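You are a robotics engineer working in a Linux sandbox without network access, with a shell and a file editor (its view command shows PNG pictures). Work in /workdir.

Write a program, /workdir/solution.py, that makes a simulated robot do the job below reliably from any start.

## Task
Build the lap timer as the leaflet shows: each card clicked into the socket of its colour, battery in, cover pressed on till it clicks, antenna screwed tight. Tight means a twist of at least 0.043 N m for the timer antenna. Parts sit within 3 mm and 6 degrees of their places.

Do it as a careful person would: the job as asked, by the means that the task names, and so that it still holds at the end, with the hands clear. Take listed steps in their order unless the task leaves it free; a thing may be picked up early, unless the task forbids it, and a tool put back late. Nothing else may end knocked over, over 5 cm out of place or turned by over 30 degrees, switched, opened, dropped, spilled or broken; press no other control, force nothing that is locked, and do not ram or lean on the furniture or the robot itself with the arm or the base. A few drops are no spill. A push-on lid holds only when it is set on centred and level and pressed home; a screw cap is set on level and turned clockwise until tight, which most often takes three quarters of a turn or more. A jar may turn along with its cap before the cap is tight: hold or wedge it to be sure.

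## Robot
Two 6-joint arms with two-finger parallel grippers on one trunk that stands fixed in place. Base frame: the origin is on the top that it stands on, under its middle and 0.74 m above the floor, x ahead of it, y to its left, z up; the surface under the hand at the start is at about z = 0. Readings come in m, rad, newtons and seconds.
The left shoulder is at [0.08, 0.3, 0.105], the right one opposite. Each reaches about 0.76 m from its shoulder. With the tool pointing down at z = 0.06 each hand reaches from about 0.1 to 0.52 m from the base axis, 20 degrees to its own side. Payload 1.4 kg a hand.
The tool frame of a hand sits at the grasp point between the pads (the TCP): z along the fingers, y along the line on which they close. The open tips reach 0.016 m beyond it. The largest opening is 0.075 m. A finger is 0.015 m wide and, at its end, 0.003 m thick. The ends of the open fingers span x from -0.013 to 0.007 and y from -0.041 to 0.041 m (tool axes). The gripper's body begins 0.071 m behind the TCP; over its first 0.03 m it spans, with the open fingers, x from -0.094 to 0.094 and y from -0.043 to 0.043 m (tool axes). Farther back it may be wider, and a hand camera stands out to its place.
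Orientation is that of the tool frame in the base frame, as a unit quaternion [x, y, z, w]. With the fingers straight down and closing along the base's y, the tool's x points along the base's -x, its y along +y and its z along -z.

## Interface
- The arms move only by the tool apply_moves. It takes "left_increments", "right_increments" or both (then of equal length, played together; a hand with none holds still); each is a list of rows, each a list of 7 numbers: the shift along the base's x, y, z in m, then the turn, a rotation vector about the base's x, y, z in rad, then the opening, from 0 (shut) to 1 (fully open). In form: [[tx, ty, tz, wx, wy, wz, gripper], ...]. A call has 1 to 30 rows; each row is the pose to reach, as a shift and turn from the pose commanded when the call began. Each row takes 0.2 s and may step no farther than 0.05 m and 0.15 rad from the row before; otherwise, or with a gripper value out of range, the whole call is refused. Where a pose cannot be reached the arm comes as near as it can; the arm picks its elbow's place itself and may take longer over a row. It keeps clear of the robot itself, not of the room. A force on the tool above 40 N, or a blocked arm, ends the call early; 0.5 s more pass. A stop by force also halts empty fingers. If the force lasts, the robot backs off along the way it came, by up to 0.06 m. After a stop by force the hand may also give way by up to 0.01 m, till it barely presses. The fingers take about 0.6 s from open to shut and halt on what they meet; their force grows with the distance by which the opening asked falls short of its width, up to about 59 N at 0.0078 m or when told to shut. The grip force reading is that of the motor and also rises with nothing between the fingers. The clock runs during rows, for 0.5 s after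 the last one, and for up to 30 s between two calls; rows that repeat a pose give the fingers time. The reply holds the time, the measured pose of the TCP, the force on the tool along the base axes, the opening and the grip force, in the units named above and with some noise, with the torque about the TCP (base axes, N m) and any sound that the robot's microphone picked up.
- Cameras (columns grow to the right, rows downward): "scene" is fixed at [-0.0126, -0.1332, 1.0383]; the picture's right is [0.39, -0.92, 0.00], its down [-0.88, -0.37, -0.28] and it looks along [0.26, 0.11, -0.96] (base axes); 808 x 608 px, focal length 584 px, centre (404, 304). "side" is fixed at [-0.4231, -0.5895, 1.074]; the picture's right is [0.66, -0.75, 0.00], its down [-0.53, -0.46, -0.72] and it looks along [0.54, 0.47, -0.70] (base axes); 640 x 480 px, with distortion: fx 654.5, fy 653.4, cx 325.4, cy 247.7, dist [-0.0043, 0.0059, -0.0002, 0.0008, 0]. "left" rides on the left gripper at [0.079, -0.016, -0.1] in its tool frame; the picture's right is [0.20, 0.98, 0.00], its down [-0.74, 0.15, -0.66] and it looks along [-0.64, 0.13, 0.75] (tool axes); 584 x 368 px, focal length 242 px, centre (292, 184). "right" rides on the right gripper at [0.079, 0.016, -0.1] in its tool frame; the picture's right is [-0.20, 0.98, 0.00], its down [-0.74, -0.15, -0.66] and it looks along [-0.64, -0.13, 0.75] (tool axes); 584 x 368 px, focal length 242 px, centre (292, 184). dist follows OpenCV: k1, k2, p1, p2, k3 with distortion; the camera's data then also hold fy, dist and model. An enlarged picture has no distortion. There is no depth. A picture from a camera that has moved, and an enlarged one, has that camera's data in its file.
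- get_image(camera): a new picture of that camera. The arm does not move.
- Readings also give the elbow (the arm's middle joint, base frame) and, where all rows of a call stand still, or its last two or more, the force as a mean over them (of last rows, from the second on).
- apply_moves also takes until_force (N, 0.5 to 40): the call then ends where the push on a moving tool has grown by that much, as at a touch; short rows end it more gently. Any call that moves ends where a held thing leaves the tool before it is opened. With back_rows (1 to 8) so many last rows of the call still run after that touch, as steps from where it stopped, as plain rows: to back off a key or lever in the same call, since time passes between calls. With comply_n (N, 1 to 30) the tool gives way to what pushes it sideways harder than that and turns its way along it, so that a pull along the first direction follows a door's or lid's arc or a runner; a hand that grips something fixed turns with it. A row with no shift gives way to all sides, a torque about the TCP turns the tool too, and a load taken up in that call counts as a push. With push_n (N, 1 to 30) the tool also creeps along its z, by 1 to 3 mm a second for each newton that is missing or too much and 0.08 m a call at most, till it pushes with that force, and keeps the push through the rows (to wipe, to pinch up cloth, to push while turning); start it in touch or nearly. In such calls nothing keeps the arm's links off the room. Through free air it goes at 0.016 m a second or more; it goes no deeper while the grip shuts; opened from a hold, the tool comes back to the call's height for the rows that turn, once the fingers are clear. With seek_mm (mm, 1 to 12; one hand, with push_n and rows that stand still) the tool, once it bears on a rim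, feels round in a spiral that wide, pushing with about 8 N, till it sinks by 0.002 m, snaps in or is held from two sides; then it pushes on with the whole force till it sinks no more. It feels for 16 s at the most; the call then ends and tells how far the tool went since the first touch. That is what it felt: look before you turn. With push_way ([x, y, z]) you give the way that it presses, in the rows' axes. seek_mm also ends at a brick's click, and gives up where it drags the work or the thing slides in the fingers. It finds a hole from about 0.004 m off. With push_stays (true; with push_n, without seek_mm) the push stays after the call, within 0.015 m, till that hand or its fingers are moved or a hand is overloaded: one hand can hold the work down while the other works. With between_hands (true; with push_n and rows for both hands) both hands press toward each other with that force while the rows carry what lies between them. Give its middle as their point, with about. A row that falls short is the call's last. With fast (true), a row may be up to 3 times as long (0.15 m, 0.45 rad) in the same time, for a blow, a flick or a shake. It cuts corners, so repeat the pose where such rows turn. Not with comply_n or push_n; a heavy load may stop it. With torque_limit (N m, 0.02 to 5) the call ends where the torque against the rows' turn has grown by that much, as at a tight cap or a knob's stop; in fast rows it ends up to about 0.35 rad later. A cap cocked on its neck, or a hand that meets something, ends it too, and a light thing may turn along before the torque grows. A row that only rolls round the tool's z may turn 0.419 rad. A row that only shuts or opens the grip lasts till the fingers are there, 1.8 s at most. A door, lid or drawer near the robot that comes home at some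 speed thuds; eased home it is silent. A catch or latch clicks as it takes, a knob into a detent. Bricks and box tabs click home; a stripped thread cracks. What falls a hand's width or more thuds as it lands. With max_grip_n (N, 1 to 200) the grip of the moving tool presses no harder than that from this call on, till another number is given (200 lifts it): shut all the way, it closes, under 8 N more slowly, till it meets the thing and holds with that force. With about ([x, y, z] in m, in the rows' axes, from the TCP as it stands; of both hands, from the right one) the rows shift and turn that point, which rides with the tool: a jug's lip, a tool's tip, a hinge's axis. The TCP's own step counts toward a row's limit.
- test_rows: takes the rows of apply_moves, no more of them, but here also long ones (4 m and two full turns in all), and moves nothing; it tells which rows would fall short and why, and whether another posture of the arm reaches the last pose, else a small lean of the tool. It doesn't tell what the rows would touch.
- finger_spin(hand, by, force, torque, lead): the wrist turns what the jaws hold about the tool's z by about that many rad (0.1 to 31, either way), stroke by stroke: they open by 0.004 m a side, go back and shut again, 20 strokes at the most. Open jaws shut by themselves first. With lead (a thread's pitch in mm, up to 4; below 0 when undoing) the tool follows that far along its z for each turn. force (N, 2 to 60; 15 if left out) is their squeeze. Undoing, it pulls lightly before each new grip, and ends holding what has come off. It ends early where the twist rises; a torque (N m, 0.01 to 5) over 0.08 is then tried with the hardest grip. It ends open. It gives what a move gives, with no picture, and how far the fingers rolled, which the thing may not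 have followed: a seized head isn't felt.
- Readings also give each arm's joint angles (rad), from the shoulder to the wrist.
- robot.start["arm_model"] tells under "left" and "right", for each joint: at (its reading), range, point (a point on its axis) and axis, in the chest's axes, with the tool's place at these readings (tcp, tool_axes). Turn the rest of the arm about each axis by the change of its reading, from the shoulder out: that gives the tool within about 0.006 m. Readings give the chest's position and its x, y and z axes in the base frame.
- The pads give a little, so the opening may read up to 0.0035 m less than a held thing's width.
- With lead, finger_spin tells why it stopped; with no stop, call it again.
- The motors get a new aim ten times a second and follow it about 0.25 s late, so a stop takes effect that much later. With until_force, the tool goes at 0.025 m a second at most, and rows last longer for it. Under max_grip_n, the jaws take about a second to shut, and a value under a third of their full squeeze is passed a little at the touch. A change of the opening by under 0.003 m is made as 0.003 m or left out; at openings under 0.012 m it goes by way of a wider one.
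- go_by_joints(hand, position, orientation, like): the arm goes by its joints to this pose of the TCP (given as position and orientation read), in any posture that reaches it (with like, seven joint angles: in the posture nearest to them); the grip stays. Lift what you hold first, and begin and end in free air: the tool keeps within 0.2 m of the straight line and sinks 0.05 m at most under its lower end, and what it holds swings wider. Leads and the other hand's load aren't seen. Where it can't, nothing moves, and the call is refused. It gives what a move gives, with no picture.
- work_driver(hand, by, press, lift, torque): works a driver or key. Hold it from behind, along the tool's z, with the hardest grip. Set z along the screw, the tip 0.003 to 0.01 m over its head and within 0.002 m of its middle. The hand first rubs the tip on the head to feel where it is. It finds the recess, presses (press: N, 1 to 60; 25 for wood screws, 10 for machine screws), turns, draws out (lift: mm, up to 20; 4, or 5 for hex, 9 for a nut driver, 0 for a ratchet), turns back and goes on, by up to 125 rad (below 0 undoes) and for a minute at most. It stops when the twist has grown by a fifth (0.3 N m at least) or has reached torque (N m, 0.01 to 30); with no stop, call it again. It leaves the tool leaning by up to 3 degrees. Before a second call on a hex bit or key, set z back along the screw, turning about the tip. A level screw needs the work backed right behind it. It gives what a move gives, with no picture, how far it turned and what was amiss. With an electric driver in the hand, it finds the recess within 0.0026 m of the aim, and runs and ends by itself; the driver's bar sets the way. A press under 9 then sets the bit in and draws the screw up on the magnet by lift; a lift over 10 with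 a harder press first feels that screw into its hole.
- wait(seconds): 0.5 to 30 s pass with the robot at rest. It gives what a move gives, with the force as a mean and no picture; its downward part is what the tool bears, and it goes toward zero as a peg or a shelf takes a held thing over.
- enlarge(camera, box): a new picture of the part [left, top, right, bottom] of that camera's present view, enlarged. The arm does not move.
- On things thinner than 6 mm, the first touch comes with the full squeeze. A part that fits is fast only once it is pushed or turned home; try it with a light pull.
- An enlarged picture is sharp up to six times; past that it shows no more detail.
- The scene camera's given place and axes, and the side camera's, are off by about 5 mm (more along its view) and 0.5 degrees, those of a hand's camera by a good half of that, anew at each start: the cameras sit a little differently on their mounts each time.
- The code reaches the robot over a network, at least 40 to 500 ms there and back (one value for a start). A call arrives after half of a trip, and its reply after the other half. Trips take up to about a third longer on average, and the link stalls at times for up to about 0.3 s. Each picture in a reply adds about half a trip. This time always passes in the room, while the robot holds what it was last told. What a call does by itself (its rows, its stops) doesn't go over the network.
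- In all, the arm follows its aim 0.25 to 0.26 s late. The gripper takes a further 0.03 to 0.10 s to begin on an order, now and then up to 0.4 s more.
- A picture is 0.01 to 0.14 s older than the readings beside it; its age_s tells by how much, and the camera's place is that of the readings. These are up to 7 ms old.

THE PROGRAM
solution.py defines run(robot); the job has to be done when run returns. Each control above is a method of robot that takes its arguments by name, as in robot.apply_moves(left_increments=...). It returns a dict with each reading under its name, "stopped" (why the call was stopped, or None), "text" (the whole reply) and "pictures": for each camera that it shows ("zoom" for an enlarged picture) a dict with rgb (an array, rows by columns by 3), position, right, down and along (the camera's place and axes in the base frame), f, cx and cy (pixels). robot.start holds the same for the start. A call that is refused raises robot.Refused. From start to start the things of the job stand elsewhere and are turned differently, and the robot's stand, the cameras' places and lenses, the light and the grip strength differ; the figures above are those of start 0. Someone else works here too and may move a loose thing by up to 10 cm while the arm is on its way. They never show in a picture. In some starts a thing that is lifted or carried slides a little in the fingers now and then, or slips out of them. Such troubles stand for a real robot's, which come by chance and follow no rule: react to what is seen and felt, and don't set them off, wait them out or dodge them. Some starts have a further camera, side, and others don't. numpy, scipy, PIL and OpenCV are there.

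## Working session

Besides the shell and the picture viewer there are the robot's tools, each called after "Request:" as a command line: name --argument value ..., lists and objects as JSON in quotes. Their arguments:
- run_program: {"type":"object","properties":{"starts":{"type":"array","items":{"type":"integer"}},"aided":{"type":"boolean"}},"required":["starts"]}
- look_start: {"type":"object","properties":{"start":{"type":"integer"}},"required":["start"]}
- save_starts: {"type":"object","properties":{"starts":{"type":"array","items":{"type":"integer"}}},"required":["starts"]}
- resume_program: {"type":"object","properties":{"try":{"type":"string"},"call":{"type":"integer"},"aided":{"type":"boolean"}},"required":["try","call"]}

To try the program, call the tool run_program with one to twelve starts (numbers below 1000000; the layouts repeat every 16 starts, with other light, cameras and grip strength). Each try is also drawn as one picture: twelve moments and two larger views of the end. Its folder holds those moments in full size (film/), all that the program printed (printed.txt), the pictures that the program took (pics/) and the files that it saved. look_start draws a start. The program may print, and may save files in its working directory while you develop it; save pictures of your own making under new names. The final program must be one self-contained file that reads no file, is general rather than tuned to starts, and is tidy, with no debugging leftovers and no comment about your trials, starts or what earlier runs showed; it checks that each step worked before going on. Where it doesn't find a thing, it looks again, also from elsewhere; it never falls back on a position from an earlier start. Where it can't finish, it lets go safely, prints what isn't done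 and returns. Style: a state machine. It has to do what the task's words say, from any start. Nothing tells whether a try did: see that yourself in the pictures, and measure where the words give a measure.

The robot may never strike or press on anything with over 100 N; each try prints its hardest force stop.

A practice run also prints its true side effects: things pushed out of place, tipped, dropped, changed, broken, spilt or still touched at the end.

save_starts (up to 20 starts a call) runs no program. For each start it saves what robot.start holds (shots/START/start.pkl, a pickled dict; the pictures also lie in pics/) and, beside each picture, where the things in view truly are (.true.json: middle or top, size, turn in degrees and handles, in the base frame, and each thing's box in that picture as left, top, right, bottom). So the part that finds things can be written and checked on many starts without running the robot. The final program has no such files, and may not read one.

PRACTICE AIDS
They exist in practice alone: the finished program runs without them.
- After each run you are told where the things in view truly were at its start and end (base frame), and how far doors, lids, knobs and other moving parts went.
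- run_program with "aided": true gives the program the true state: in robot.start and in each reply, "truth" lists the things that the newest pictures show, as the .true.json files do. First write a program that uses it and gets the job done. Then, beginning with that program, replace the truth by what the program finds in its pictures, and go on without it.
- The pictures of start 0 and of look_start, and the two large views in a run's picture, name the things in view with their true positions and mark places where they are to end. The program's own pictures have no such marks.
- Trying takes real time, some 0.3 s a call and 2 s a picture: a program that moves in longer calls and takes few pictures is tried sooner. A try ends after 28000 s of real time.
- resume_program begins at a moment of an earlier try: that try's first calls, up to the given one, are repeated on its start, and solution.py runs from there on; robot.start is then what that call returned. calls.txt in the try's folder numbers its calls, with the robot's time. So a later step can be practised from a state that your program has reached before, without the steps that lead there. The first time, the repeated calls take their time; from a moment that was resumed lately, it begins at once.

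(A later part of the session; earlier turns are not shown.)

View /tmp/c.png

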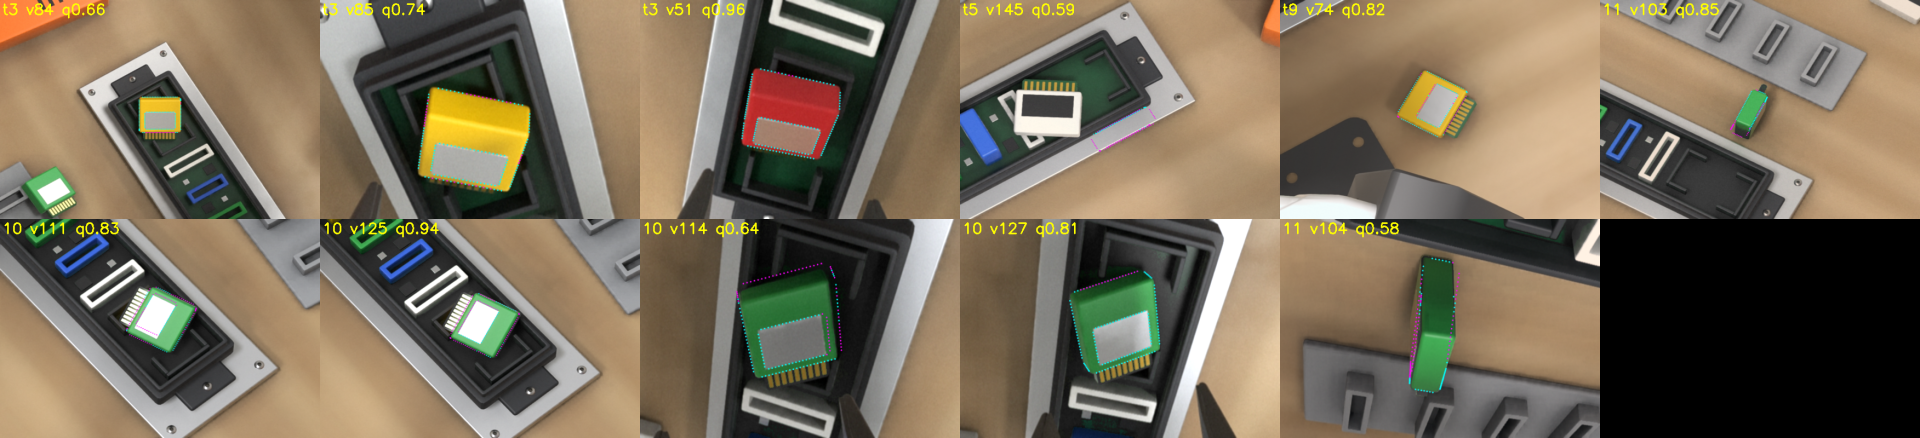

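```bash
cd /workdir; ls; wc -l src/*.py; cat build.sh; diff -rq src src_040
```

```text
__pycache__
build.sh
dev
final_040.py
mont.py
pics
runs
shots
solution.py
src
src_020
src_025
src_026
src_027
src_034
src_038
src_040
start0
    96 src/p1_geometry.py
   320 src/p2_vision.py
   233 src/p3_things.py
   312 src/p4_arms.py
   358 src/p5_eyes.py
   262 src/p6_plans.py
   440 src/p7_job.py
  2021 total
#!/bin/sh
cd /workdir; cat src/p*.py > solution.py; [ "$1" = final ] || cat dev/debug.py >> solution.py; python3 -m py_compile solution.py && wc -l solution.py
Files src/p2_vision.py and src_040/p2_vision.py differ
Files src/p3_things.py and src_040/p3_things.py differ
Files src/p5_eyes.py and src_040/p5_eyes.py differ
Files src/p6_plans.py and src_040/p6_plans.py differ
Files src/p7_job.py and src_040/p7_job.py differ
```

```bash
cd /workdir; diff -ru src_040 src
```

```text
diff -ru src_040/p2_vision.py src/p2_vision.py
--- src_040/p2_vision.py	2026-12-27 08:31:31.612284366 +0000
+++ src/p2_vision.py	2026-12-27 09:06:43.412428775 +0000
@@ -48,6 +48,7 @@
     def __init__(self, corners, paint, radius=0., outlined=True):
         self.corners, self.paint, self.radius = np.array(corners, float) * MM, paint, radius * MM
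         self.pitch = 4 if paint == 'dark' else 1.2
+        self.facing = self.corners.mean(0) * (np.ptp(self.corners, axis=0) < .5 * MM)  # outward, if it is a mere patch
         hull = ConvexHull(self.corners)
         _, first, face = np.unique(hull.equations.round(5), axis=0, return_index=True, return_inverse=True)
         face = face.ravel()
@@ -109,6 +110,8 @@
         inner = self.cast(eye, points - out * (.5 * MM + .25 * self.radius[i]))[0]
         outer = self.cast(eye, points + out * .6 * MM)[0]
         shown = (inner == self.owner[i]) & (self.paints[inner] != self.paints[outer])
+        foil = (self.paints[inner] == 'grey') & (outer >= 0)  # it mirrors anything, so go by the paint round it
+        inner[foil], outer[foil], out[foil] = outer[foil], inner[foil], -out[foil]
         return [a[shown] for a in (points, self.along[i], out, self.paints[inner], self.paints[outer])]
 
 
@@ -145,6 +148,15 @@
         return cv2.remap(self.rgb, pixels[..., 0], pixels[..., 1], cv2.INTER_LINEAR, borderMode=cv2.BORDER_REPLICATE)
 
 
+def without_board(view):
+    """The view with the timer's board painted grey. A green card is brighter than the board, or more vivid."""
+    green, view = likeness(view.rgb, 'board') > .5, copy.copy(view)
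+    if green.any():
+        dull = np.prod([ramp(value / np.percentile(value[green], 93), .8, .65) for value in (view.rgb[..., 1], np.hypot(*tints(view.rgb)))], 0)
+        view.rgb = view.rgb + (green * dull)[..., None].astype(np.float32) * (view.rgb.min(-1, keepdims=True) - view.rgb)
+    return view
+
+
 def camera_pose(picture):
     axes = np.array([picture['right'], picture['down'], picture['along']]).T
     return frame(Rotation.from_matrix(axes).as_matrix(), picture['position'])
@@ -230,8 +242,9 @@
     return np.stack([xs, ys, 0 * xs], -1)
 
 
-def match_tile(view, shape, centre, half, attitudes, cell):
-    """Slides the shape over a level patch. Gives for each place its best score, attitude and position."""
+def match_tile(view, shape, centre, half, attitudes, cell, on_wood):
+    """Slides the shape over a level patch. Gives for each place its best score, attitude and position. Unless it
+    is taken to lie on the wood, only the overlap of its main paint counts."""
     eye = view.pose[:3, 3] - centre
 
     def shadow(points):
@@ -254,26 +267,30 @@
     scores = []
     for attitude in attitudes:
         stencil = np.zeros((2 * rows + 1, 2 * columns + 1), np.uint8)
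-        for solid in sorted(shape.solids, key=lambda solid: attitude[Z, :3] @ solid.corners.mean(0)):
+        for solid in sorted(shape.solids, key=lambda solid: (np.sign(eye @ attitude[:3, :3] @ solid.facing),
+                                                             attitude[Z, :3] @ solid.corners.mean(0))):
             hull = cv2.convexHull((16 * (shadow(carry(attitude, solid.corners)) / cell + (columns, rows))).astype(np.int32))
             cv2.fillConvexPoly(stencil, hull, 1 + paints.index(solid.paint), shift=4)
-        outside = cv2.dilate(stencil, np.ones((2 * rim + 1,) * 2)).astype(bool) & ~cv2.dilate(stencil, None).astype(bool)
-        score = share(maps[0], stencil == 1) * (1 - share(maps[0], outside)) * (.2 + .8 * share(maps[-1], outside))
-        others = [k for k in range(1, len(paints)) if np.any(stencil == k + 1)]
-        if others:
-            score *= .3 + .7 * np.mean([share(maps[k], stencil == k + 1) for k in others], 0)
+        main, nearby = stencil == 1, cv2.dilate(stencil, np.ones((2 * rim + 1,) * 2)).astype(bool)
+        score = share(maps[0], main)
+        if on_wood:
+            outside = nearby & ~cv2.dilate(stencil, None).astype(bool)
+            others = [share(maps[k], stencil == k + 1) for k in range(1, len(paints)) if np.any(stencil == k + 1)]
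+            score = score * (1 - share(maps[0], outside)) * (.2 + .8 * share(maps[-1], outside)) * (.3 + .7 * np.mean(others or [1], 0))
+        else:
+            score /= 1 + share(maps[0], nearby & ~main) * np.sum(nearby & ~main) / max(main.sum(), 1)
         scores.append(score)
     return np.max(scores, 0).ravel(), np.argmax(scores, 0).ravel(), area[rows:-rows, columns:-columns].reshape(-1, 3)
 
 
-def search(view, shape, region, height, attitudes, cell, keep=1, spacing=15 * MM):
+def search(view, shape, region, height, attitudes, cell, keep=1, spacing=15 * MM, on_wood=True):
     """The best (score, pose) pairs for a shape whose origin lies at a height within a region (low, high)."""
     low, high = np.array(region, float)
     depth = max(np.abs(carry(attitude, shape.corners)[:, Z]).max() for attitude in attitudes)
     counts = np.ceil((high - low) / max(3 * cell * (view.pose[Z, 3] - height) / depth, .1)).astype(int)
     half = (high - low) / counts / 2
     centres = [np.r_[low + half * (2 * np.array(k) + 1), height] for k in np.ndindex(*counts)]
-    tiles = list(filter(None, (match_tile(view, shape, centre, half, attitudes, cell) for centre in centres)))
+    tiles = list(filter(None, (match_tile(view, shape, centre, half, attitudes, cell, on_wood) for centre in centres)))
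     if not tiles:
         return []
     scores, chosen, places = (np.concatenate(a) for a in zip(*tiles))
@@ -285,3 +302,19 @@
     return found
 
 
+def overlap(view, shape, pose, cell):
+    """How well a shape in a pose covers its paint, and no more than that, from 0 to 1."""
+    tile = match_tile(view, shape, pose[:3, 3], np.full(2, cell), [frame(pose[:3, :3])], cell, on_wood=False)
+    return tile[0].max() if tile else 0
+
+
+def closest_overlap(view, shape, region, height, attitudes, cell):
+    """Searches for a shape that lies among other things, and turns it step by step to cover its paint better."""
+    found = search(view, shape, region, height, attitudes, cell, on_wood=False)
+    for step in (15, 15, 8) if found else ():
+        pose = found[0][1]
+        turns = [frame(pose[:3, :3]) @ twist(np.r_[0, 0, 0, way] * step * DEG) for way in itertools.product((-1, 0, 1), repeat=3)]
+        found = search(view, shape, (pose[:2, 3] - 6 * MM, pose[:2, 3] + 6 * MM), pose[Z, 3], turns, cell, on_wood=False) or found
+    return found
+
+
diff -ru src_040/p3_things.py src/p3_things.py
--- src_040/p3_things.py	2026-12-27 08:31:31.611912439 +0000
+++ src/p3_things.py	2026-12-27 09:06:43.412759377 +0000
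@@ -60,6 +60,11 @@
     return [shift(z=rise) @ yaw @ turn(axis, angle * DEG) for yaw in yaws(step)]
 
 
+def tipped(pitches, rolls):
+    """Attitudes of a card that has tipped about its y, and rolled about its x, by any of these angles."""
+    return [attitude @ turn(X, roll * DEG) for pitch in pitches for roll in rolls for attitude in rolled(Y, pitch, 8, 20)]
+
+
 def from_above(height):
     """Tool poses on a part that close across it, with the pads' middle at a height."""
     return [shift(z=height) @ yaw @ turn(Y, (180 + tilt) * DEG) @ shift(-1, 0, -9) for tilt in (0, 12, -12) for yaw in yaws(180)]
@@ -124,12 +129,13 @@
                    box((-3.5, 10.4), (4 - y, y - 4), (-5.3, -5.7), label),
                    box((13.5, 20.9), (3 - y, y - 3), (-2, 2), 'green' if colour != 'green' else 'gold', outlined=False)])
     blocks = [((-13.5, 13.5), (-y, y), (-5.5, 5.5)), ((13.5, 20.9), (3 - y, y - 3), (-2, 2))]
-    leans = [(X, (90,)), (Y, (90, -90)), (X, (30, 60, -30, -60)), (Y, (30, 60, -30, -60))]
+    slants = 30, 60, -30, -60
     return Part('card', f'{colour} card', shape, blocks, yaws(15), 5.5, 2, engage=7.4, bite=9.5, squeeze=30, push=20,
                 seats=[shift(socket_x(colour), 0, SOCKET_TOP + 13.5) @ turn(Y, 90 * DEG)],
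                 takings=[shift(-6.5, -1) @ turn(Y, 90 * DEG) @ turn(Z, -90 * DEG) @ turn(Y, tilt * DEG) @ shift(z=-7)
                          for tilt in (0, 8, 12, 16, 20)],
-                tumbled=[[attitude for angle in angles for attitude in rolled(axis, angle, 8, 20)] for axis, angles in leans])
+                tumbled=[tipped([0], [90]), tipped([90, -90], [0]), tipped([0], slants), tipped(slants, [0]),
+                         tipped(slants, [90]), tipped([35, -35], [45, -45])])
 
 
 def make_battery():
@@ -166,10 +172,18 @@
 
 def make_timer():
     blocks = [((-130.4, 130.4), (-37.8, 37.8), (-2, 4)), ((-122, 122), (-15.8, 15.8), (4, 7.3)),
-              ((-89.6, 107.8), (-26.9, 26.9), (4, SOCKET_TOP)), ((STUD_X - 8.2, STUD_X + 8.2), (-8.2, 8.2), (4, 26))]
+              ((-89.6, 42.5), (-26.9, 26.9), (4, SOCKET_TOP)), ((STUD_X - 8.2, STUD_X + 8.2), (-8.2, 8.2), (4, 26)),
+              ((42.5, 107.8), (-26.9, 26.9), (4, 11)), ((103.1, 107.8), (-26.9, 26.9), (4, SOCKET_TOP)),
+              ((50.2, 64.2), (-14.6, 14.6), (4, 19.7)), ((87.1, 101.1), (-14.6, 14.6), (4, 19.7))]
+    blocks += [((42.5, 107.8), y, (4, SOCKET_TOP)) for y in ((-26.9, -22.1), (22.1, 26.9))]
     return Thing('timer', timer_shape(), blocks, yaws(5, 180), 2, 5)
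 
 
+def make_bay():
+    """The hollow of the timer round the battery. Only fingers that fetch something from it may enter it."""
+    return Thing('bay', None, [((20, 107.8), (-26.9, 26.9), (4, SOCKET_TOP))])
+
+
 def make_holder():
     blocks = [((-112, 112), (-26, 26), (0, 4)), ((-100, 100), (-19, 19), (4, 13))]
     return Thing('holder', Shape([box((-112.3, 112.3), (-25.7, 25.7), (0, 4), 'grey', .5)]), blocks, yaws(5, 180), 0, 5)
diff -ru src_040/p5_eyes.py src/p5_eyes.py
--- src_040/p5_eyes.py	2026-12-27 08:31:31.612173616 +0000
+++ src/p5_eyes.py	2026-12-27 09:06:43.412965718 +0000
@@ -100,21 +100,31 @@
         """Looks closely for a thing that rests within the slack of a guess. A fallen one may lie anyhow, and be
         partly hidden by other things."""
         view = camera.look(surroundings(thing, guess, slack + 6 * MM))
+        astray = thing.fallen and thing.kind == 'card'
+        view = without_board(view) if astray and thing.shape.paints[0] == 'green' else view
         region, is_part = (guess[:2, 3] - slack, guess[:2, 3] + slack), isinstance(thing, Part)
         depth = 2 + 8 * np.linalg.norm(view.pose[:3, 3] - guess[:3, 3])
         lean = 8 if is_part else .5
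 
         def matched(pose, others=()):
             seen = fit([view], thing.shape, pose, (7, 7, depth, lean, lean, 8), 1.8 * thing.cell / MM, others, .85 if is_part else 0)
+            if astray:  # seen edge on, a card would match any strip of its colour
+                seen = seen._replace(quality=seen.quality * min(overlap(view, thing.shape, seen.pose, thing.cell / 2) / .78, 1))
             return seen if seen.support > 40 else NOTHING
 
+        def sought(method, attitudes):
+            height = max(thing.height, thing.fallen * (guess[Z, 3] - attitudes[0][Z, 3]))
+            return method(view, thing.shape, region, height, attitudes, thing.cell / 2)
+
         def starts():
             for attitudes in thing.stances:
-                height = max(thing.height, thing.fallen * (guess[Z, 3] - attitudes[0][Z, 3]))
-                for _, pose in search(view, thing.shape, region, height, attitudes, thing.cell / 2):
+                for _, pose in sought(search, attitudes):
                     yield [pose, pose @ turn(Z, np.pi)] if thing is self.timer else [pose]
                 if attitudes is thing.attitudes and (camera.arm or thing.fallen or thing.berths):
                     yield [guess]
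+            if astray:
+                overlaps = [found for attitudes in thing.stances for found in sought(closest_overlap, attitudes)]
+                yield [pose for _, pose in sorted(overlaps, key=lambda found: -found[0])[:3]]
 
         best = NOTHING
         for poses in starts():
@@ -141,7 +151,8 @@
         pose = level if apart(level, pose)[1] < 5 * DEG else pose
         points, ray = carry(pose, surface(thing)), (pose[:3, 3] - eye) / (eye[Z] - pose[Z, 3])
         moves = [ray * (points[:, Z].min() - height * MM) for height in range(0, 60, 2)]
-        gaps = np.array([min(gaps_to_things(as_balls(points + move), around(thing, self.things))) for move in moves])
+        supports = [other for other in around(thing, self.things) if other.shape or other.name == 'bay']
+        gaps = np.array([min(gaps_to_things(as_balls(points + move), supports), default=0) for move in moves])
         on_top = gaps[0] < -5 * MM and thing.fallen
         rests = (gaps > -MM) | (np.array(moves)[:, Z] > 0) & (thing.name == 'cover')
         return frame(origin=moves[np.argmax(rests) if on_top else 0]) @ pose
diff -ru src_040/p6_plans.py src/p6_plans.py
--- src_040/p6_plans.py	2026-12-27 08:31:31.612311096 +0000
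+++ src/p6_plans.py	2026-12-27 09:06:43.413118297 +0000
@@ -27,8 +27,8 @@
 class Planner:
     """Chooses grips and places that the arms reach without touching anything else."""
 
-    def __init__(self, left, right, timer, things):
-        self.left, self.right, self.timer, self.things = left, right, timer, things
+    def __init__(self, left, right, timer, bay, things):
+        self.left, self.right, self.timer, self.bay, self.things = left, right, timer, bay, things
         self.rng, self.avoided = np.random.default_rng(0), []
 
     def avoid(self, grip):
@@ -86,12 +86,13 @@
     def tool_poses(part, pose, plain):
         """Ways to close on a resting part from above: (cost, tool, the part's pose once held, width)."""
         level = levelled(pose, pose[Z, 3])
-        leans = apart(level, pose)[1] > 4 * DEG
+        lean = apart(level, pose)[1] / DEG
+        leans = lean > 4
         up = np.abs(level[Z, :3]).argmax()
         low, high = part.blocks[0].T
         bite = min(part.bite * MM, high[up] - low[up] - 1.5 * MM)
         stands, lies = part.kind == 'antenna' and up == Z, part.kind == 'antenna' and up != Z
-        slides = ANTENNA_ENDS if lies else {'card': (4.5,), 'cover': (0, -30, 30)}.get(part.kind, (0,))
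+        slides = ANTENNA_ENDS if lies else {'card': (4.5, -7) if leans else (4.5,), 'cover': (0, -30, 30)}.get(part.kind, (0,))
         for base, yaw in itertools.product((pose, level) if leans else (level,), yaws(20 if stands else 90)):
             axes = base[:3, :3] @ level[:3, :3].T @ (turn(Z, heading(level, up)) @ yaw @ DOWN)[:3, :3]
             closing = np.abs(axes[:, Y] @ base[:3, :3]).argmax()
@@ -108,8 +109,8 @@
                 reach = max(6.7 * np.cos(tilt * DEG) + 6.5 * abs(np.sin(tilt * DEG)), TIPS - 9) * MM
                 lift = (part.high - part.low)[up] / 2 - bite + reach + rise * MM
                 tool = frame(origin=-lift * axes[:, Z]) @ pad @ shift(-1, 0, -9)
-                cost = .04 * abs(tilt) + .6 * rise + .03 * abs(slide) + .7 * (closing == X and part.kind != 'antenna') + leans * (base is level)
-                yield cost, tool, base, width
+                cost = .04 * abs(tilt) + .6 * rise + .03 * abs(slide) + .7 * (closing == X and part.kind != 'antenna')
+                yield cost + (leans and base is level) * max(1, .1 * lean - 1), tool, base, width
 
     def grips(self, part, pose, arms, plain=False, direct_only=False):
         found = []
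@@ -120,7 +121,7 @@
                 if qs is None or direct_only and not direct:
                     continue
                 for gap, extra in ((7 * MM, 0), (3.5 * MM, 1)):
-                    room = arm.clearance(qs, opening=width + 2 * gap, ignore=[part], alone=True) / MM
+                    room = arm.clearance(qs, opening=width + 2 * gap, ignore=[part, self.bay], alone=True) / MM
                     room = min(room, arm.clearance(qs[-1], opening=width + 2 * gap, ignore=[part], alone=True) / MM / 3)
                     if room > .5:
                         score = min(room, 5) + min(arm.spare(qs), .2) * 5 - cost - extra + 4 * direct * (room > 1.2)
diff -ru src_040/p7_job.py src/p7_job.py
--- src_040/p7_job.py	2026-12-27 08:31:31.612205499 +0000
+++ src/p7_job.py	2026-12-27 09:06:43.413372609 +0000
@@ -16,13 +16,14 @@
 
     def __init__(self, robot):
         self.robot = robot
-        self.timer, self.holder, self.stand, self.fence, rig = make_timer(), make_holder(), make_stand(), make_fence(), make_rig()
+        self.timer, self.bay, self.holder = make_timer(), make_bay(), make_holder()
+        self.stand, self.fence, rig = make_stand(), make_fence(), make_rig()
         self.parts = [make_card(colour) for colour in CARD_COLOURS] + [make_battery(), make_cover(), make_antenna(self.holder)]
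-        self.things = [self.stand, self.fence, rig, self.timer, self.holder, *self.parts]
+        self.things = [self.stand, self.fence, rig, self.timer, self.bay, self.holder, *self.parts]
         self.arms = self.left, self.right = [Arm(robot, side, self.things) for side in ('left', 'right')]
         self.left.other, self.right.other = self.right, self.left
         self.eyes = Eyes(robot, self.arms, self.timer, rig, self.things)
-        self.planner = Planner(self.left, self.right, self.timer, self.things)
+        self.planner = Planner(self.left, self.right, self.timer, self.bay, self.things)
         self.part = self.grip = self.seat = self.failed = None
         self.state, self.visits, self.rolled, self.felt_home = State.SURVEY, Counter(), 0, False
 
@@ -48,6 +49,7 @@
         if self.eyes.find([self.timer]):
             raise Trouble('the timer is not in sight')
         self.eyes.anchor_fixed()
+        self.bay.pose = self.timer.pose
         self.eyes.look_over()
         if not self.eyes.find_obstacles():
             self.fence.pose = shift(y=self.timer.pose[Y, 3] / MM - 300)
@@ -108,7 +110,7 @@
                 return State.FIND
             drift = seen.pose[:3, 3] - part.pose[:3, 3]
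             trusted = np.array([np.linalg.norm(drift[:2]) < 15 * MM] * 2 + [abs(drift[Z]) < 9 * MM])
-            local = frame(origin=-drift * trusted)
+            local = frame(origin=-drift * trusted * (not self.lies_on_timer(part)))
             part.pose, arm.correction = local @ seen.pose, local @ arm.correction
             grip = self.grip = self.planner.best_grip(part)
             distance, angle = apart(arm.tool, overlook(grip)[0])
@@ -116,6 +118,11 @@
                 return State.GRASP if grip.sweep is None else State.NUDGE
         raise Trouble(f'there is no steady view of the {part.name}')
 
+    def lies_on_timer(self, part):
+        """If so, the hands, which are calibrated there, see better how deep it lies than the fixed cameras do."""
+        x, y, _ = carry(inv(self.timer.pose), part.pose[:3, 3]) / MM
+        return -90 < x < 108 and abs(y) < 27
+
     def come_down(self):
         grip, arm = self.grip, self.grip.arm
         arm.opening = grip.opening
```

```bash
cd /workdir; cat src/p6_plans.py
```

```text
# ------------------------------------------------------------------------------------------- plans

DOWN = turn(Y, np.pi)
HOVER = 40  # mm above a grip from which the hand looks and comes down
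STANDOFF = 45  # mm between the hands before and after a part changes over
TAKING_PLAY = 15 * MM  # how much wider than the part the left hand opens for that

# Tool is where the hand closes, on a part of that width; direct tells that the part need not be laid down again.
# With a sweep the hand does not close there, but moves by it and so pushes the part along the bench.
Grip = namedtuple('Grip', 'score arm tool opening in_hand width direct sweep', defaults=[None] * 4)


def stroke(pose, heights):
    return [shift(z=height) @ pose for height in heights]


def overlook(grip):
    """The tool's pose and opening from which the hand looks at the part. Narrow fingers would hide it."""
    return (shift(z=HOVER) @ grip.tool, grip.opening) if grip.sweep is None else (shift(z=2 * HOVER) @ grip.tool, 60 * MM)


def lead_in(part):
    """How high above its seat a part is carried in, mm."""
    return 25 if part.kind == 'antenna' else 48


class Planner:
    """Chooses grips and places that the arms reach without touching anything else."""

    def __init__(self, left, right, timer, bay, things):
        self.left, self.right, self.timer, self.bay, self.things = left, right, timer, bay, things
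        self.rng, self.avoided = np.random.default_rng(0), []

    def avoid(self, grip):
        """Counts against a grip that has not worked."""
        self.avoided.append(grip)

    def reaches(self, part, in_hand):
        """The seats that the left hand reaches with a part held like this: (room, roll, pose). The room is that
        to its own arm or, with a margin, to loose things."""
        loose = [thing for thing in around(part, self.things) if isinstance(thing, Part) and not thing.fitted]
        for seat in part.seats:
            tool = self.timer.pose @ seat @ inv(in_hand)
            qs = self.left.solve(stroke(tool, (-3, lead_in(part))), spare=.04)
            if qs is not None and (part.kind != 'antenna' or tool[:3, X] @ self.timer.pose[:3, X] < .3):
                hand, _, upper_arm = self.left.balls(qs, opening=30 * MM)
                room = min(gap_between(hand, upper_arm), min(gaps_to_things(hand, loose), default=.1) - 5 * MM)
                yield room, np.abs(qs[:, 5]).max(), self.timer.pose @ seat

    def seat_for(self, part, in_hand):
        """The seat that the left hand reaches best with a part held like this, or None."""
        options = [(50 * min(room, .04) - roll, seat) for room, roll, seat in self.reaches(part, in_hand) if room > -5 * MM]
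        return max(options, key=lambda option: option[0])[1] if options else None

    @staticmethod
    def takings_from(part, in_hand):
        """The ways to take a part from the right hand in which the hands stand at least square to each other, and
        the fingers either cross or keep well apart."""
        width, found = part.width(in_hand[Y, :3]), []
        for taking in part.takings:
            tool, taker = in_hand @ taking, hand_balls(part.width(taking[:3, Y]) + TAKING_PLAY, 1)
            crossing = abs(tool[Y, X]) > .9 and tool[X, Z] < -.8 and width > 20 * MM
            gap = gap_between(hand_balls(width, -1)[None], np.c_[carry(tool, taker[:, :3]), taker[:, 3]][None])
            if tool[Z, Z] < .1 and (crossing or gap > 9 * MM):
                found.append(taking)
        return found

    def taking_for(self, part):
        """The plainest way for the left hand to take a part that leaves it room enough at the seat."""
        return max(self.takings_from(part, self.right.in_hand) or part.takings,
                   key=lambda taking: min(max([-1] + [room for room, *_ in self.reaches(part, inv(taking))]), 18 * MM))

    def is_direct(self, arm, part, in_hand):
        """Whether a part held like this can go on toward its seat without being laid down."""
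        if arm is self.right:
            return bool(self.takings_from(part, in_hand))
        if part.kind == 'card':
            square = in_hand[Z, X] > .85 and abs(in_hand[Y, Z]) > .9
        elif part.kind == 'antenna':
            square = -in_hand[Z, Z] > .99
        else:
            square = -in_hand[Z, Z] > .95 and abs(in_hand[Y, Y]) > .9 and abs(in_hand[X, 3]) < 12 * MM
        return square and self.seat_for(part, in_hand) is not None

    @staticmethod
    def tool_poses(part, pose, plain):
        """Ways to close on a resting part from above: (cost, tool, the part's pose once held, width)."""
        level = levelled(pose, pose[Z, 3])
        lean = apart(level, pose)[1] / DEG
        leans = lean > 4
        up = np.abs(level[Z, :3]).argmax()
        low, high = part.blocks[0].T
        bite = min(part.bite * MM, high[up] - low[up] - 1.5 * MM)
        stands, lies = part.kind == 'antenna' and up == Z, part.kind == 'antenna' and up != Z
        slides = ANTENNA_ENDS if lies else {'card': (4.5, -7) if leans else (4.5,), 'cover': (0, -30, 30)}.get(part.kind, (0,))
        for base, yaw in itertools.product((pose, level) if leans else (level,), yaws(20 if stands else 90)):
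            axes = base[:3, :3] @ level[:3, :3].T @ (turn(Z, heading(level, up)) @ yaw @ DOWN)[:3, :3]
            closing = np.abs(axes[:, Y] @ base[:3, :3]).argmax()
            width = (part.high - part.low)[closing]
            if width > FULL_OPENING - 12 * MM:
                continue
            for slide, tilt, rise in itertools.product(slides, (0,) if plain else (0, -12, 12, -24, 24, -34, 34), (0,) if plain else (0, 2, 4)):
                middle = (part.low + part.high) / 2
                if lies:
                    middle[Z], width = slide * MM, ANTENNA_ENDS[slide] * MM
                elif closing != X and up != X:
                    middle[X] = slide * MM
                pad = frame(axes, carry(base, middle)) @ turn(Y, tilt * DEG)
                reach = max(6.7 * np.cos(tilt * DEG) + 6.5 * abs(np.sin(tilt * DEG)), TIPS - 9) * MM
                lift = (part.high - part.low)[up] / 2 - bite + reach + rise * MM
                tool = frame(origin=-lift * axes[:, Z]) @ pad @ shift(-1, 0, -9)
                cost = .04 * abs(tilt) + .6 * rise + .03 * abs(slide) + .7 * (closing == X and part.kind != 'antenna')
                yield cost + (leans and base is level) * max(1, .1 * lean - 1), tool, base, width

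    def grips(self, part, pose, arms, plain=False, direct_only=False):
        found = []
        for cost, tool, base, width in self.tool_poses(part, pose, plain):
            for arm in arms:
                qs = arm.solve(stroke(tool, (0, 8, 20, HOVER)))
                direct = qs is not None and self.is_direct(arm, part, inv(tool) @ base)
                if qs is None or direct_only and not direct:
                    continue
                for gap, extra in ((7 * MM, 0), (3.5 * MM, 1)):
                    room = arm.clearance(qs, opening=width + 2 * gap, ignore=[part, self.bay], alone=True) / MM
                    room = min(room, arm.clearance(qs[-1], opening=width + 2 * gap, ignore=[part], alone=True) / MM / 3)
                    if room > .5:
                        score = min(room, 5) + min(arm.spare(qs), .2) * 5 - cost - extra + 4 * direct * (room > 1.2)
                        found.append(Grip(score, arm, tool, width + 2 * gap, inv(tool) @ base, width, direct))
                    if room > 4:
                        break
        return found

    def sweeps(self, part):
        """Shifts that slide a part freely along the bench to where it can be gripped: (merit there, shift)."""
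        points, level = carry(part.pose, surface(part)), levelled(part.pose, 0)
        if points[:, Z].min() > 3 * MM or points[:, Z].max() > 45 * MM:
            return
        for yaw, length in itertools.product(yaws(45), (35, 70, 105)):
            step = (turn(Z, heading(level, np.abs(level[Z, :3]).argmax())) @ yaw)[:3, X] * length * MM
            gaps = np.array([gaps_to_things(as_balls(points + share * step), around(part, self.things)) for share in np.linspace(0, 1, 9)])
            end = frame(origin=step) @ part.pose
            if np.all(gaps >= np.minimum(gaps[0] - MM, 8 * MM)) and end[X, 3] > 20 * MM and abs(end[Y, 3]) < .48:
                grips = self.grips(part, end, (self.left, self.right), plain=True)
                if grips:
                    yield min(max(grip.score for grip in grips), 6) + 100 * min(gaps[-1].min(), .04), step

    def nudges(self, part):
        """Ways to push a part out of a tight place with the fingertips."""
        points, opening, found = carry(part.pose, surface(part)), 4 * MM, []
        leans = [(X, 0), *itertools.product((X, Y), (-15, 15, -30, 30))]
        for (merit, step), arm, aside, yaw, (axis, tilt) in itertools.product(
                self.sweeps(part), (self.left, self.right), (0, -6, 6), yaws(30), leans):
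            ahead = step / np.linalg.norm(step)
            tool = turn(Z, np.arctan2(ahead[Y], ahead[X])) @ shift(y=aside) @ yaw @ DOWN @ turn(axis, tilt * DEG) @ shift(-1, 0, -TIPS)
            tool[:3, 3] += (*points.mean(0)[:2], 4 * MM)
            balls = hand_balls(opening, arm.sign)
            centres = carry(tool, balls[:, :3])
            low = centres[:, Z] - balls[:, 3] < points[:, Z].max()
            tool[:3, 3] -= ahead * ((centres @ ahead + balls[:, 3])[low].max() - (points @ ahead).min() + 5 * MM)
            qs = arm.solve(stroke(tool, (2 * HOVER, HOVER, 20)) + [frame(origin=share * step) @ tool for share in np.linspace(0, 1, 6)])
            if qs is None:
                continue
            gaps = arm.gaps(qs, opening=opening, ignore=[part], alone=True) / MM
            if gaps.min() > 2 and arm.clearance(qs[0], opening=60 * MM, alone=True) > 5 * MM:
                cost = .01 * abs(tilt) + .04 * abs(aside) + .5 * abs(yaw[X, X] * yaw[X, Y])
                found.append(Grip((merit + min(*gaps[:-3], 12)) / 8 - 2.5 - cost, arm, tool, opening, sweep=step))
        return found

    def best_grip(self, part):
        """The best grip or, for want of a good one, nudge, with a leaning toward one that a hand is already over."""
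        def merit(grip):
            distance, angle = apart(grip.arm.tool, overlook(grip)[0])
            tried = sum(other.arm is grip.arm and np.all(np.less(apart(other.tool, grip.tool), (15 * MM, 10 * DEG))) for other in self.avoided)
            return grip.score + (distance < 30 * MM and angle < 15 * DEG) - 3 * tried

        def ranking():
            grips = sorted(self.grips(part, part.pose, (self.left, self.right)), key=merit, reverse=True)
            yield from (grip for grip in grips if merit(grip) > 0)
            yield from sorted([grip for grip in grips if merit(grip) <= 0] + self.nudges(part), key=merit, reverse=True)

        for grip in ranking():
            way = stroke(grip.tool, (HOVER, 20, 8, 0))
            way += [] if grip.sweep is None else [frame(origin=share * grip.sweep) @ grip.tool for share in (.25, .5, .75, 1)]
            if not grip.arm.meets_body(grip.arm.solve(way, spare=0), grip.opening):
                return grip
            self.avoid(grip)
        raise Trouble(f'no hand can get at the {part.name}')

    def free_place(self, arm):
        """Where the arm can set down what it holds so that it can be taken up directly: the tool's pose."""
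        part, rng, options = arm.held, self.rng, []
        resting = frame(levelled(DOWN @ arm.in_hand, 0)[:3, :3])
        topples = part.kind == 'card' and abs(resting[Z, Z]) < .5
        if topples:
            resting = turn(X, 40 * DEG) @ resting
        resting[Z, 3] = -carry(resting, surface(part))[:, Z].min()
        for attempt in range(3000):
            place = frame(origin=(rng.uniform(.1, .42), rng.uniform(-.2, .2), 0))
            pose = place @ turn(Z, rng.uniform(-np.pi, np.pi)) @ resting
            tool = pose @ inv(arm.in_hand)
            room = min(gaps_to_things(as_balls(carry(pose, surface(part))), around(part, self.things)))
            qs = arm.solve(stroke(tool, (0, 15, HOVER)), spare=.1) if room > (30 if topples else 12) * MM else None
            if qs is None or arm.clearance(qs[1:], alone=True) < 8 * MM:
                continue
            grips = [] if topples else self.grips(part, pose, (self.left, self.right), plain=True, direct_only=True)
            merit = max((grip.score for grip in grips), default=-20 * abs(place[Y, 3]))
            options.append((merit + 50 * min(room, .04) - 2 * apart(tool, arm.tool)[0], tool))
            if len(options) > 150 or len(options) > 40 and max(option[0] for option in options) > 10:
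                break
        if not options:
            raise Trouble(f'there is no place to lay the {part.name} down')
        return max(options, key=lambda option: option[0])[1]

    def meeting(self, hold):
        """Postures of the right and the left arm for passing what the right hand holds to a hold on it. The hands
        lean toward each other about alike, and stay low."""
        left, right, rng, options = self.left, self.right, self.rng, []
        passing = inv(right.in_hand @ hold)
        alike = frame(Rotation.align_vectors([(0, 1, 0)], [passing[:3, Z] - (0, 0, 1)])[0].as_matrix())
        for attempt in range(9000):
            place = shift(*rng.uniform((230, -45, 65), (340, 105, 115 + attempt / 45)))
            taking = place @ twist(np.r_[0, 0, 0, rng.normal(0, .3, 3)]) @ turn(Y, rng.uniform(-np.pi, np.pi)) @ alike
            lefts = left.solve([taking @ shift(z=-STANDOFF), taking], spare=.1)
            rights = right.solve([taking @ passing, taking @ passing @ shift(z=-STANDOFF)], spare=.1)
            if rights is None or lefts is None or min(right.clearance(rights, alone=True), left.clearance(lefts, alone=True)) < 18 * MM:
                continue
            options.append((min(right.spare(rights), left.spare(lefts), .3) - 3 * taking[Z, 3], rights[0], lefts[0]))
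            if len(options) == 60:
                break
        if not options:
            raise Trouble('there is no room for the hands to meet')
        return max(options, key=lambda option: option[0])[1:]

    def tucks(self, part, seat):
        """Ways for the left tool, the roomiest first, that dip one corner of the part past the rim, slide it into
        its place and then level the part."""
        left, (dip, inward, beyond, along, across), options = self.left, part.tuck, []
        place = frame(self.timer.pose[:3, :3], seat[:3, 3])
        steps = (1, inward, -3), (1, inward, dip), (1, beyond, dip + .5), (0, .6 * beyond, dip + 1)
        for side in (1, -1):
            corner = frame(origin=(part.high[X], side * part.high[Y], part.low[Z]))
            way = [place @ shift(-offset, -side * offset, part.engage - depth) @ corner @ turn(Y, lean * along * DEG)
                   @ turn(X, -side * lean * across * DEG) @ inv(corner) @ inv(place) @ seat @ inv(left.in_hand)
                   for lean, offset, depth in steps]
            qs = left.solve(way, spare=.02)
            if qs is not None:
                options.append((left.gaps(qs)[-2:].min(), way))
        return [way for room, way in sorted(options, key=lambda option: -option[0]) if room > 0]

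    def lookout(self, part, seat):
        """A posture from which the right camera sees a seat from the battery's end, or None."""
        if part.kind == 'antenna':
            return None
        bearing = heading(self.timer.pose, Z) / DEG
        found = vantages(self.right, seat[:3, 3], (.18, .45), (bearing - 35, bearing + 35), (28, 42), count=60)
        tucks = self.tucks(part, seat)[:1] if part.tuck else []
        tools = stroke(seat @ inv(self.left.in_hand), (0, 35)) + [tool for way in tucks for tool in way]
        busy = np.hstack(self.left.balls(self.left.solve(tools, spare=0)))
        found = [q for q in found if gap_between(busy, np.hstack(self.right.balls(q))) > 2 * ELBOW_ROOM]
        return min(found, key=lambda q: apart(self.right.forward(q) @ self.right.mount, seat)[0], default=None)
```

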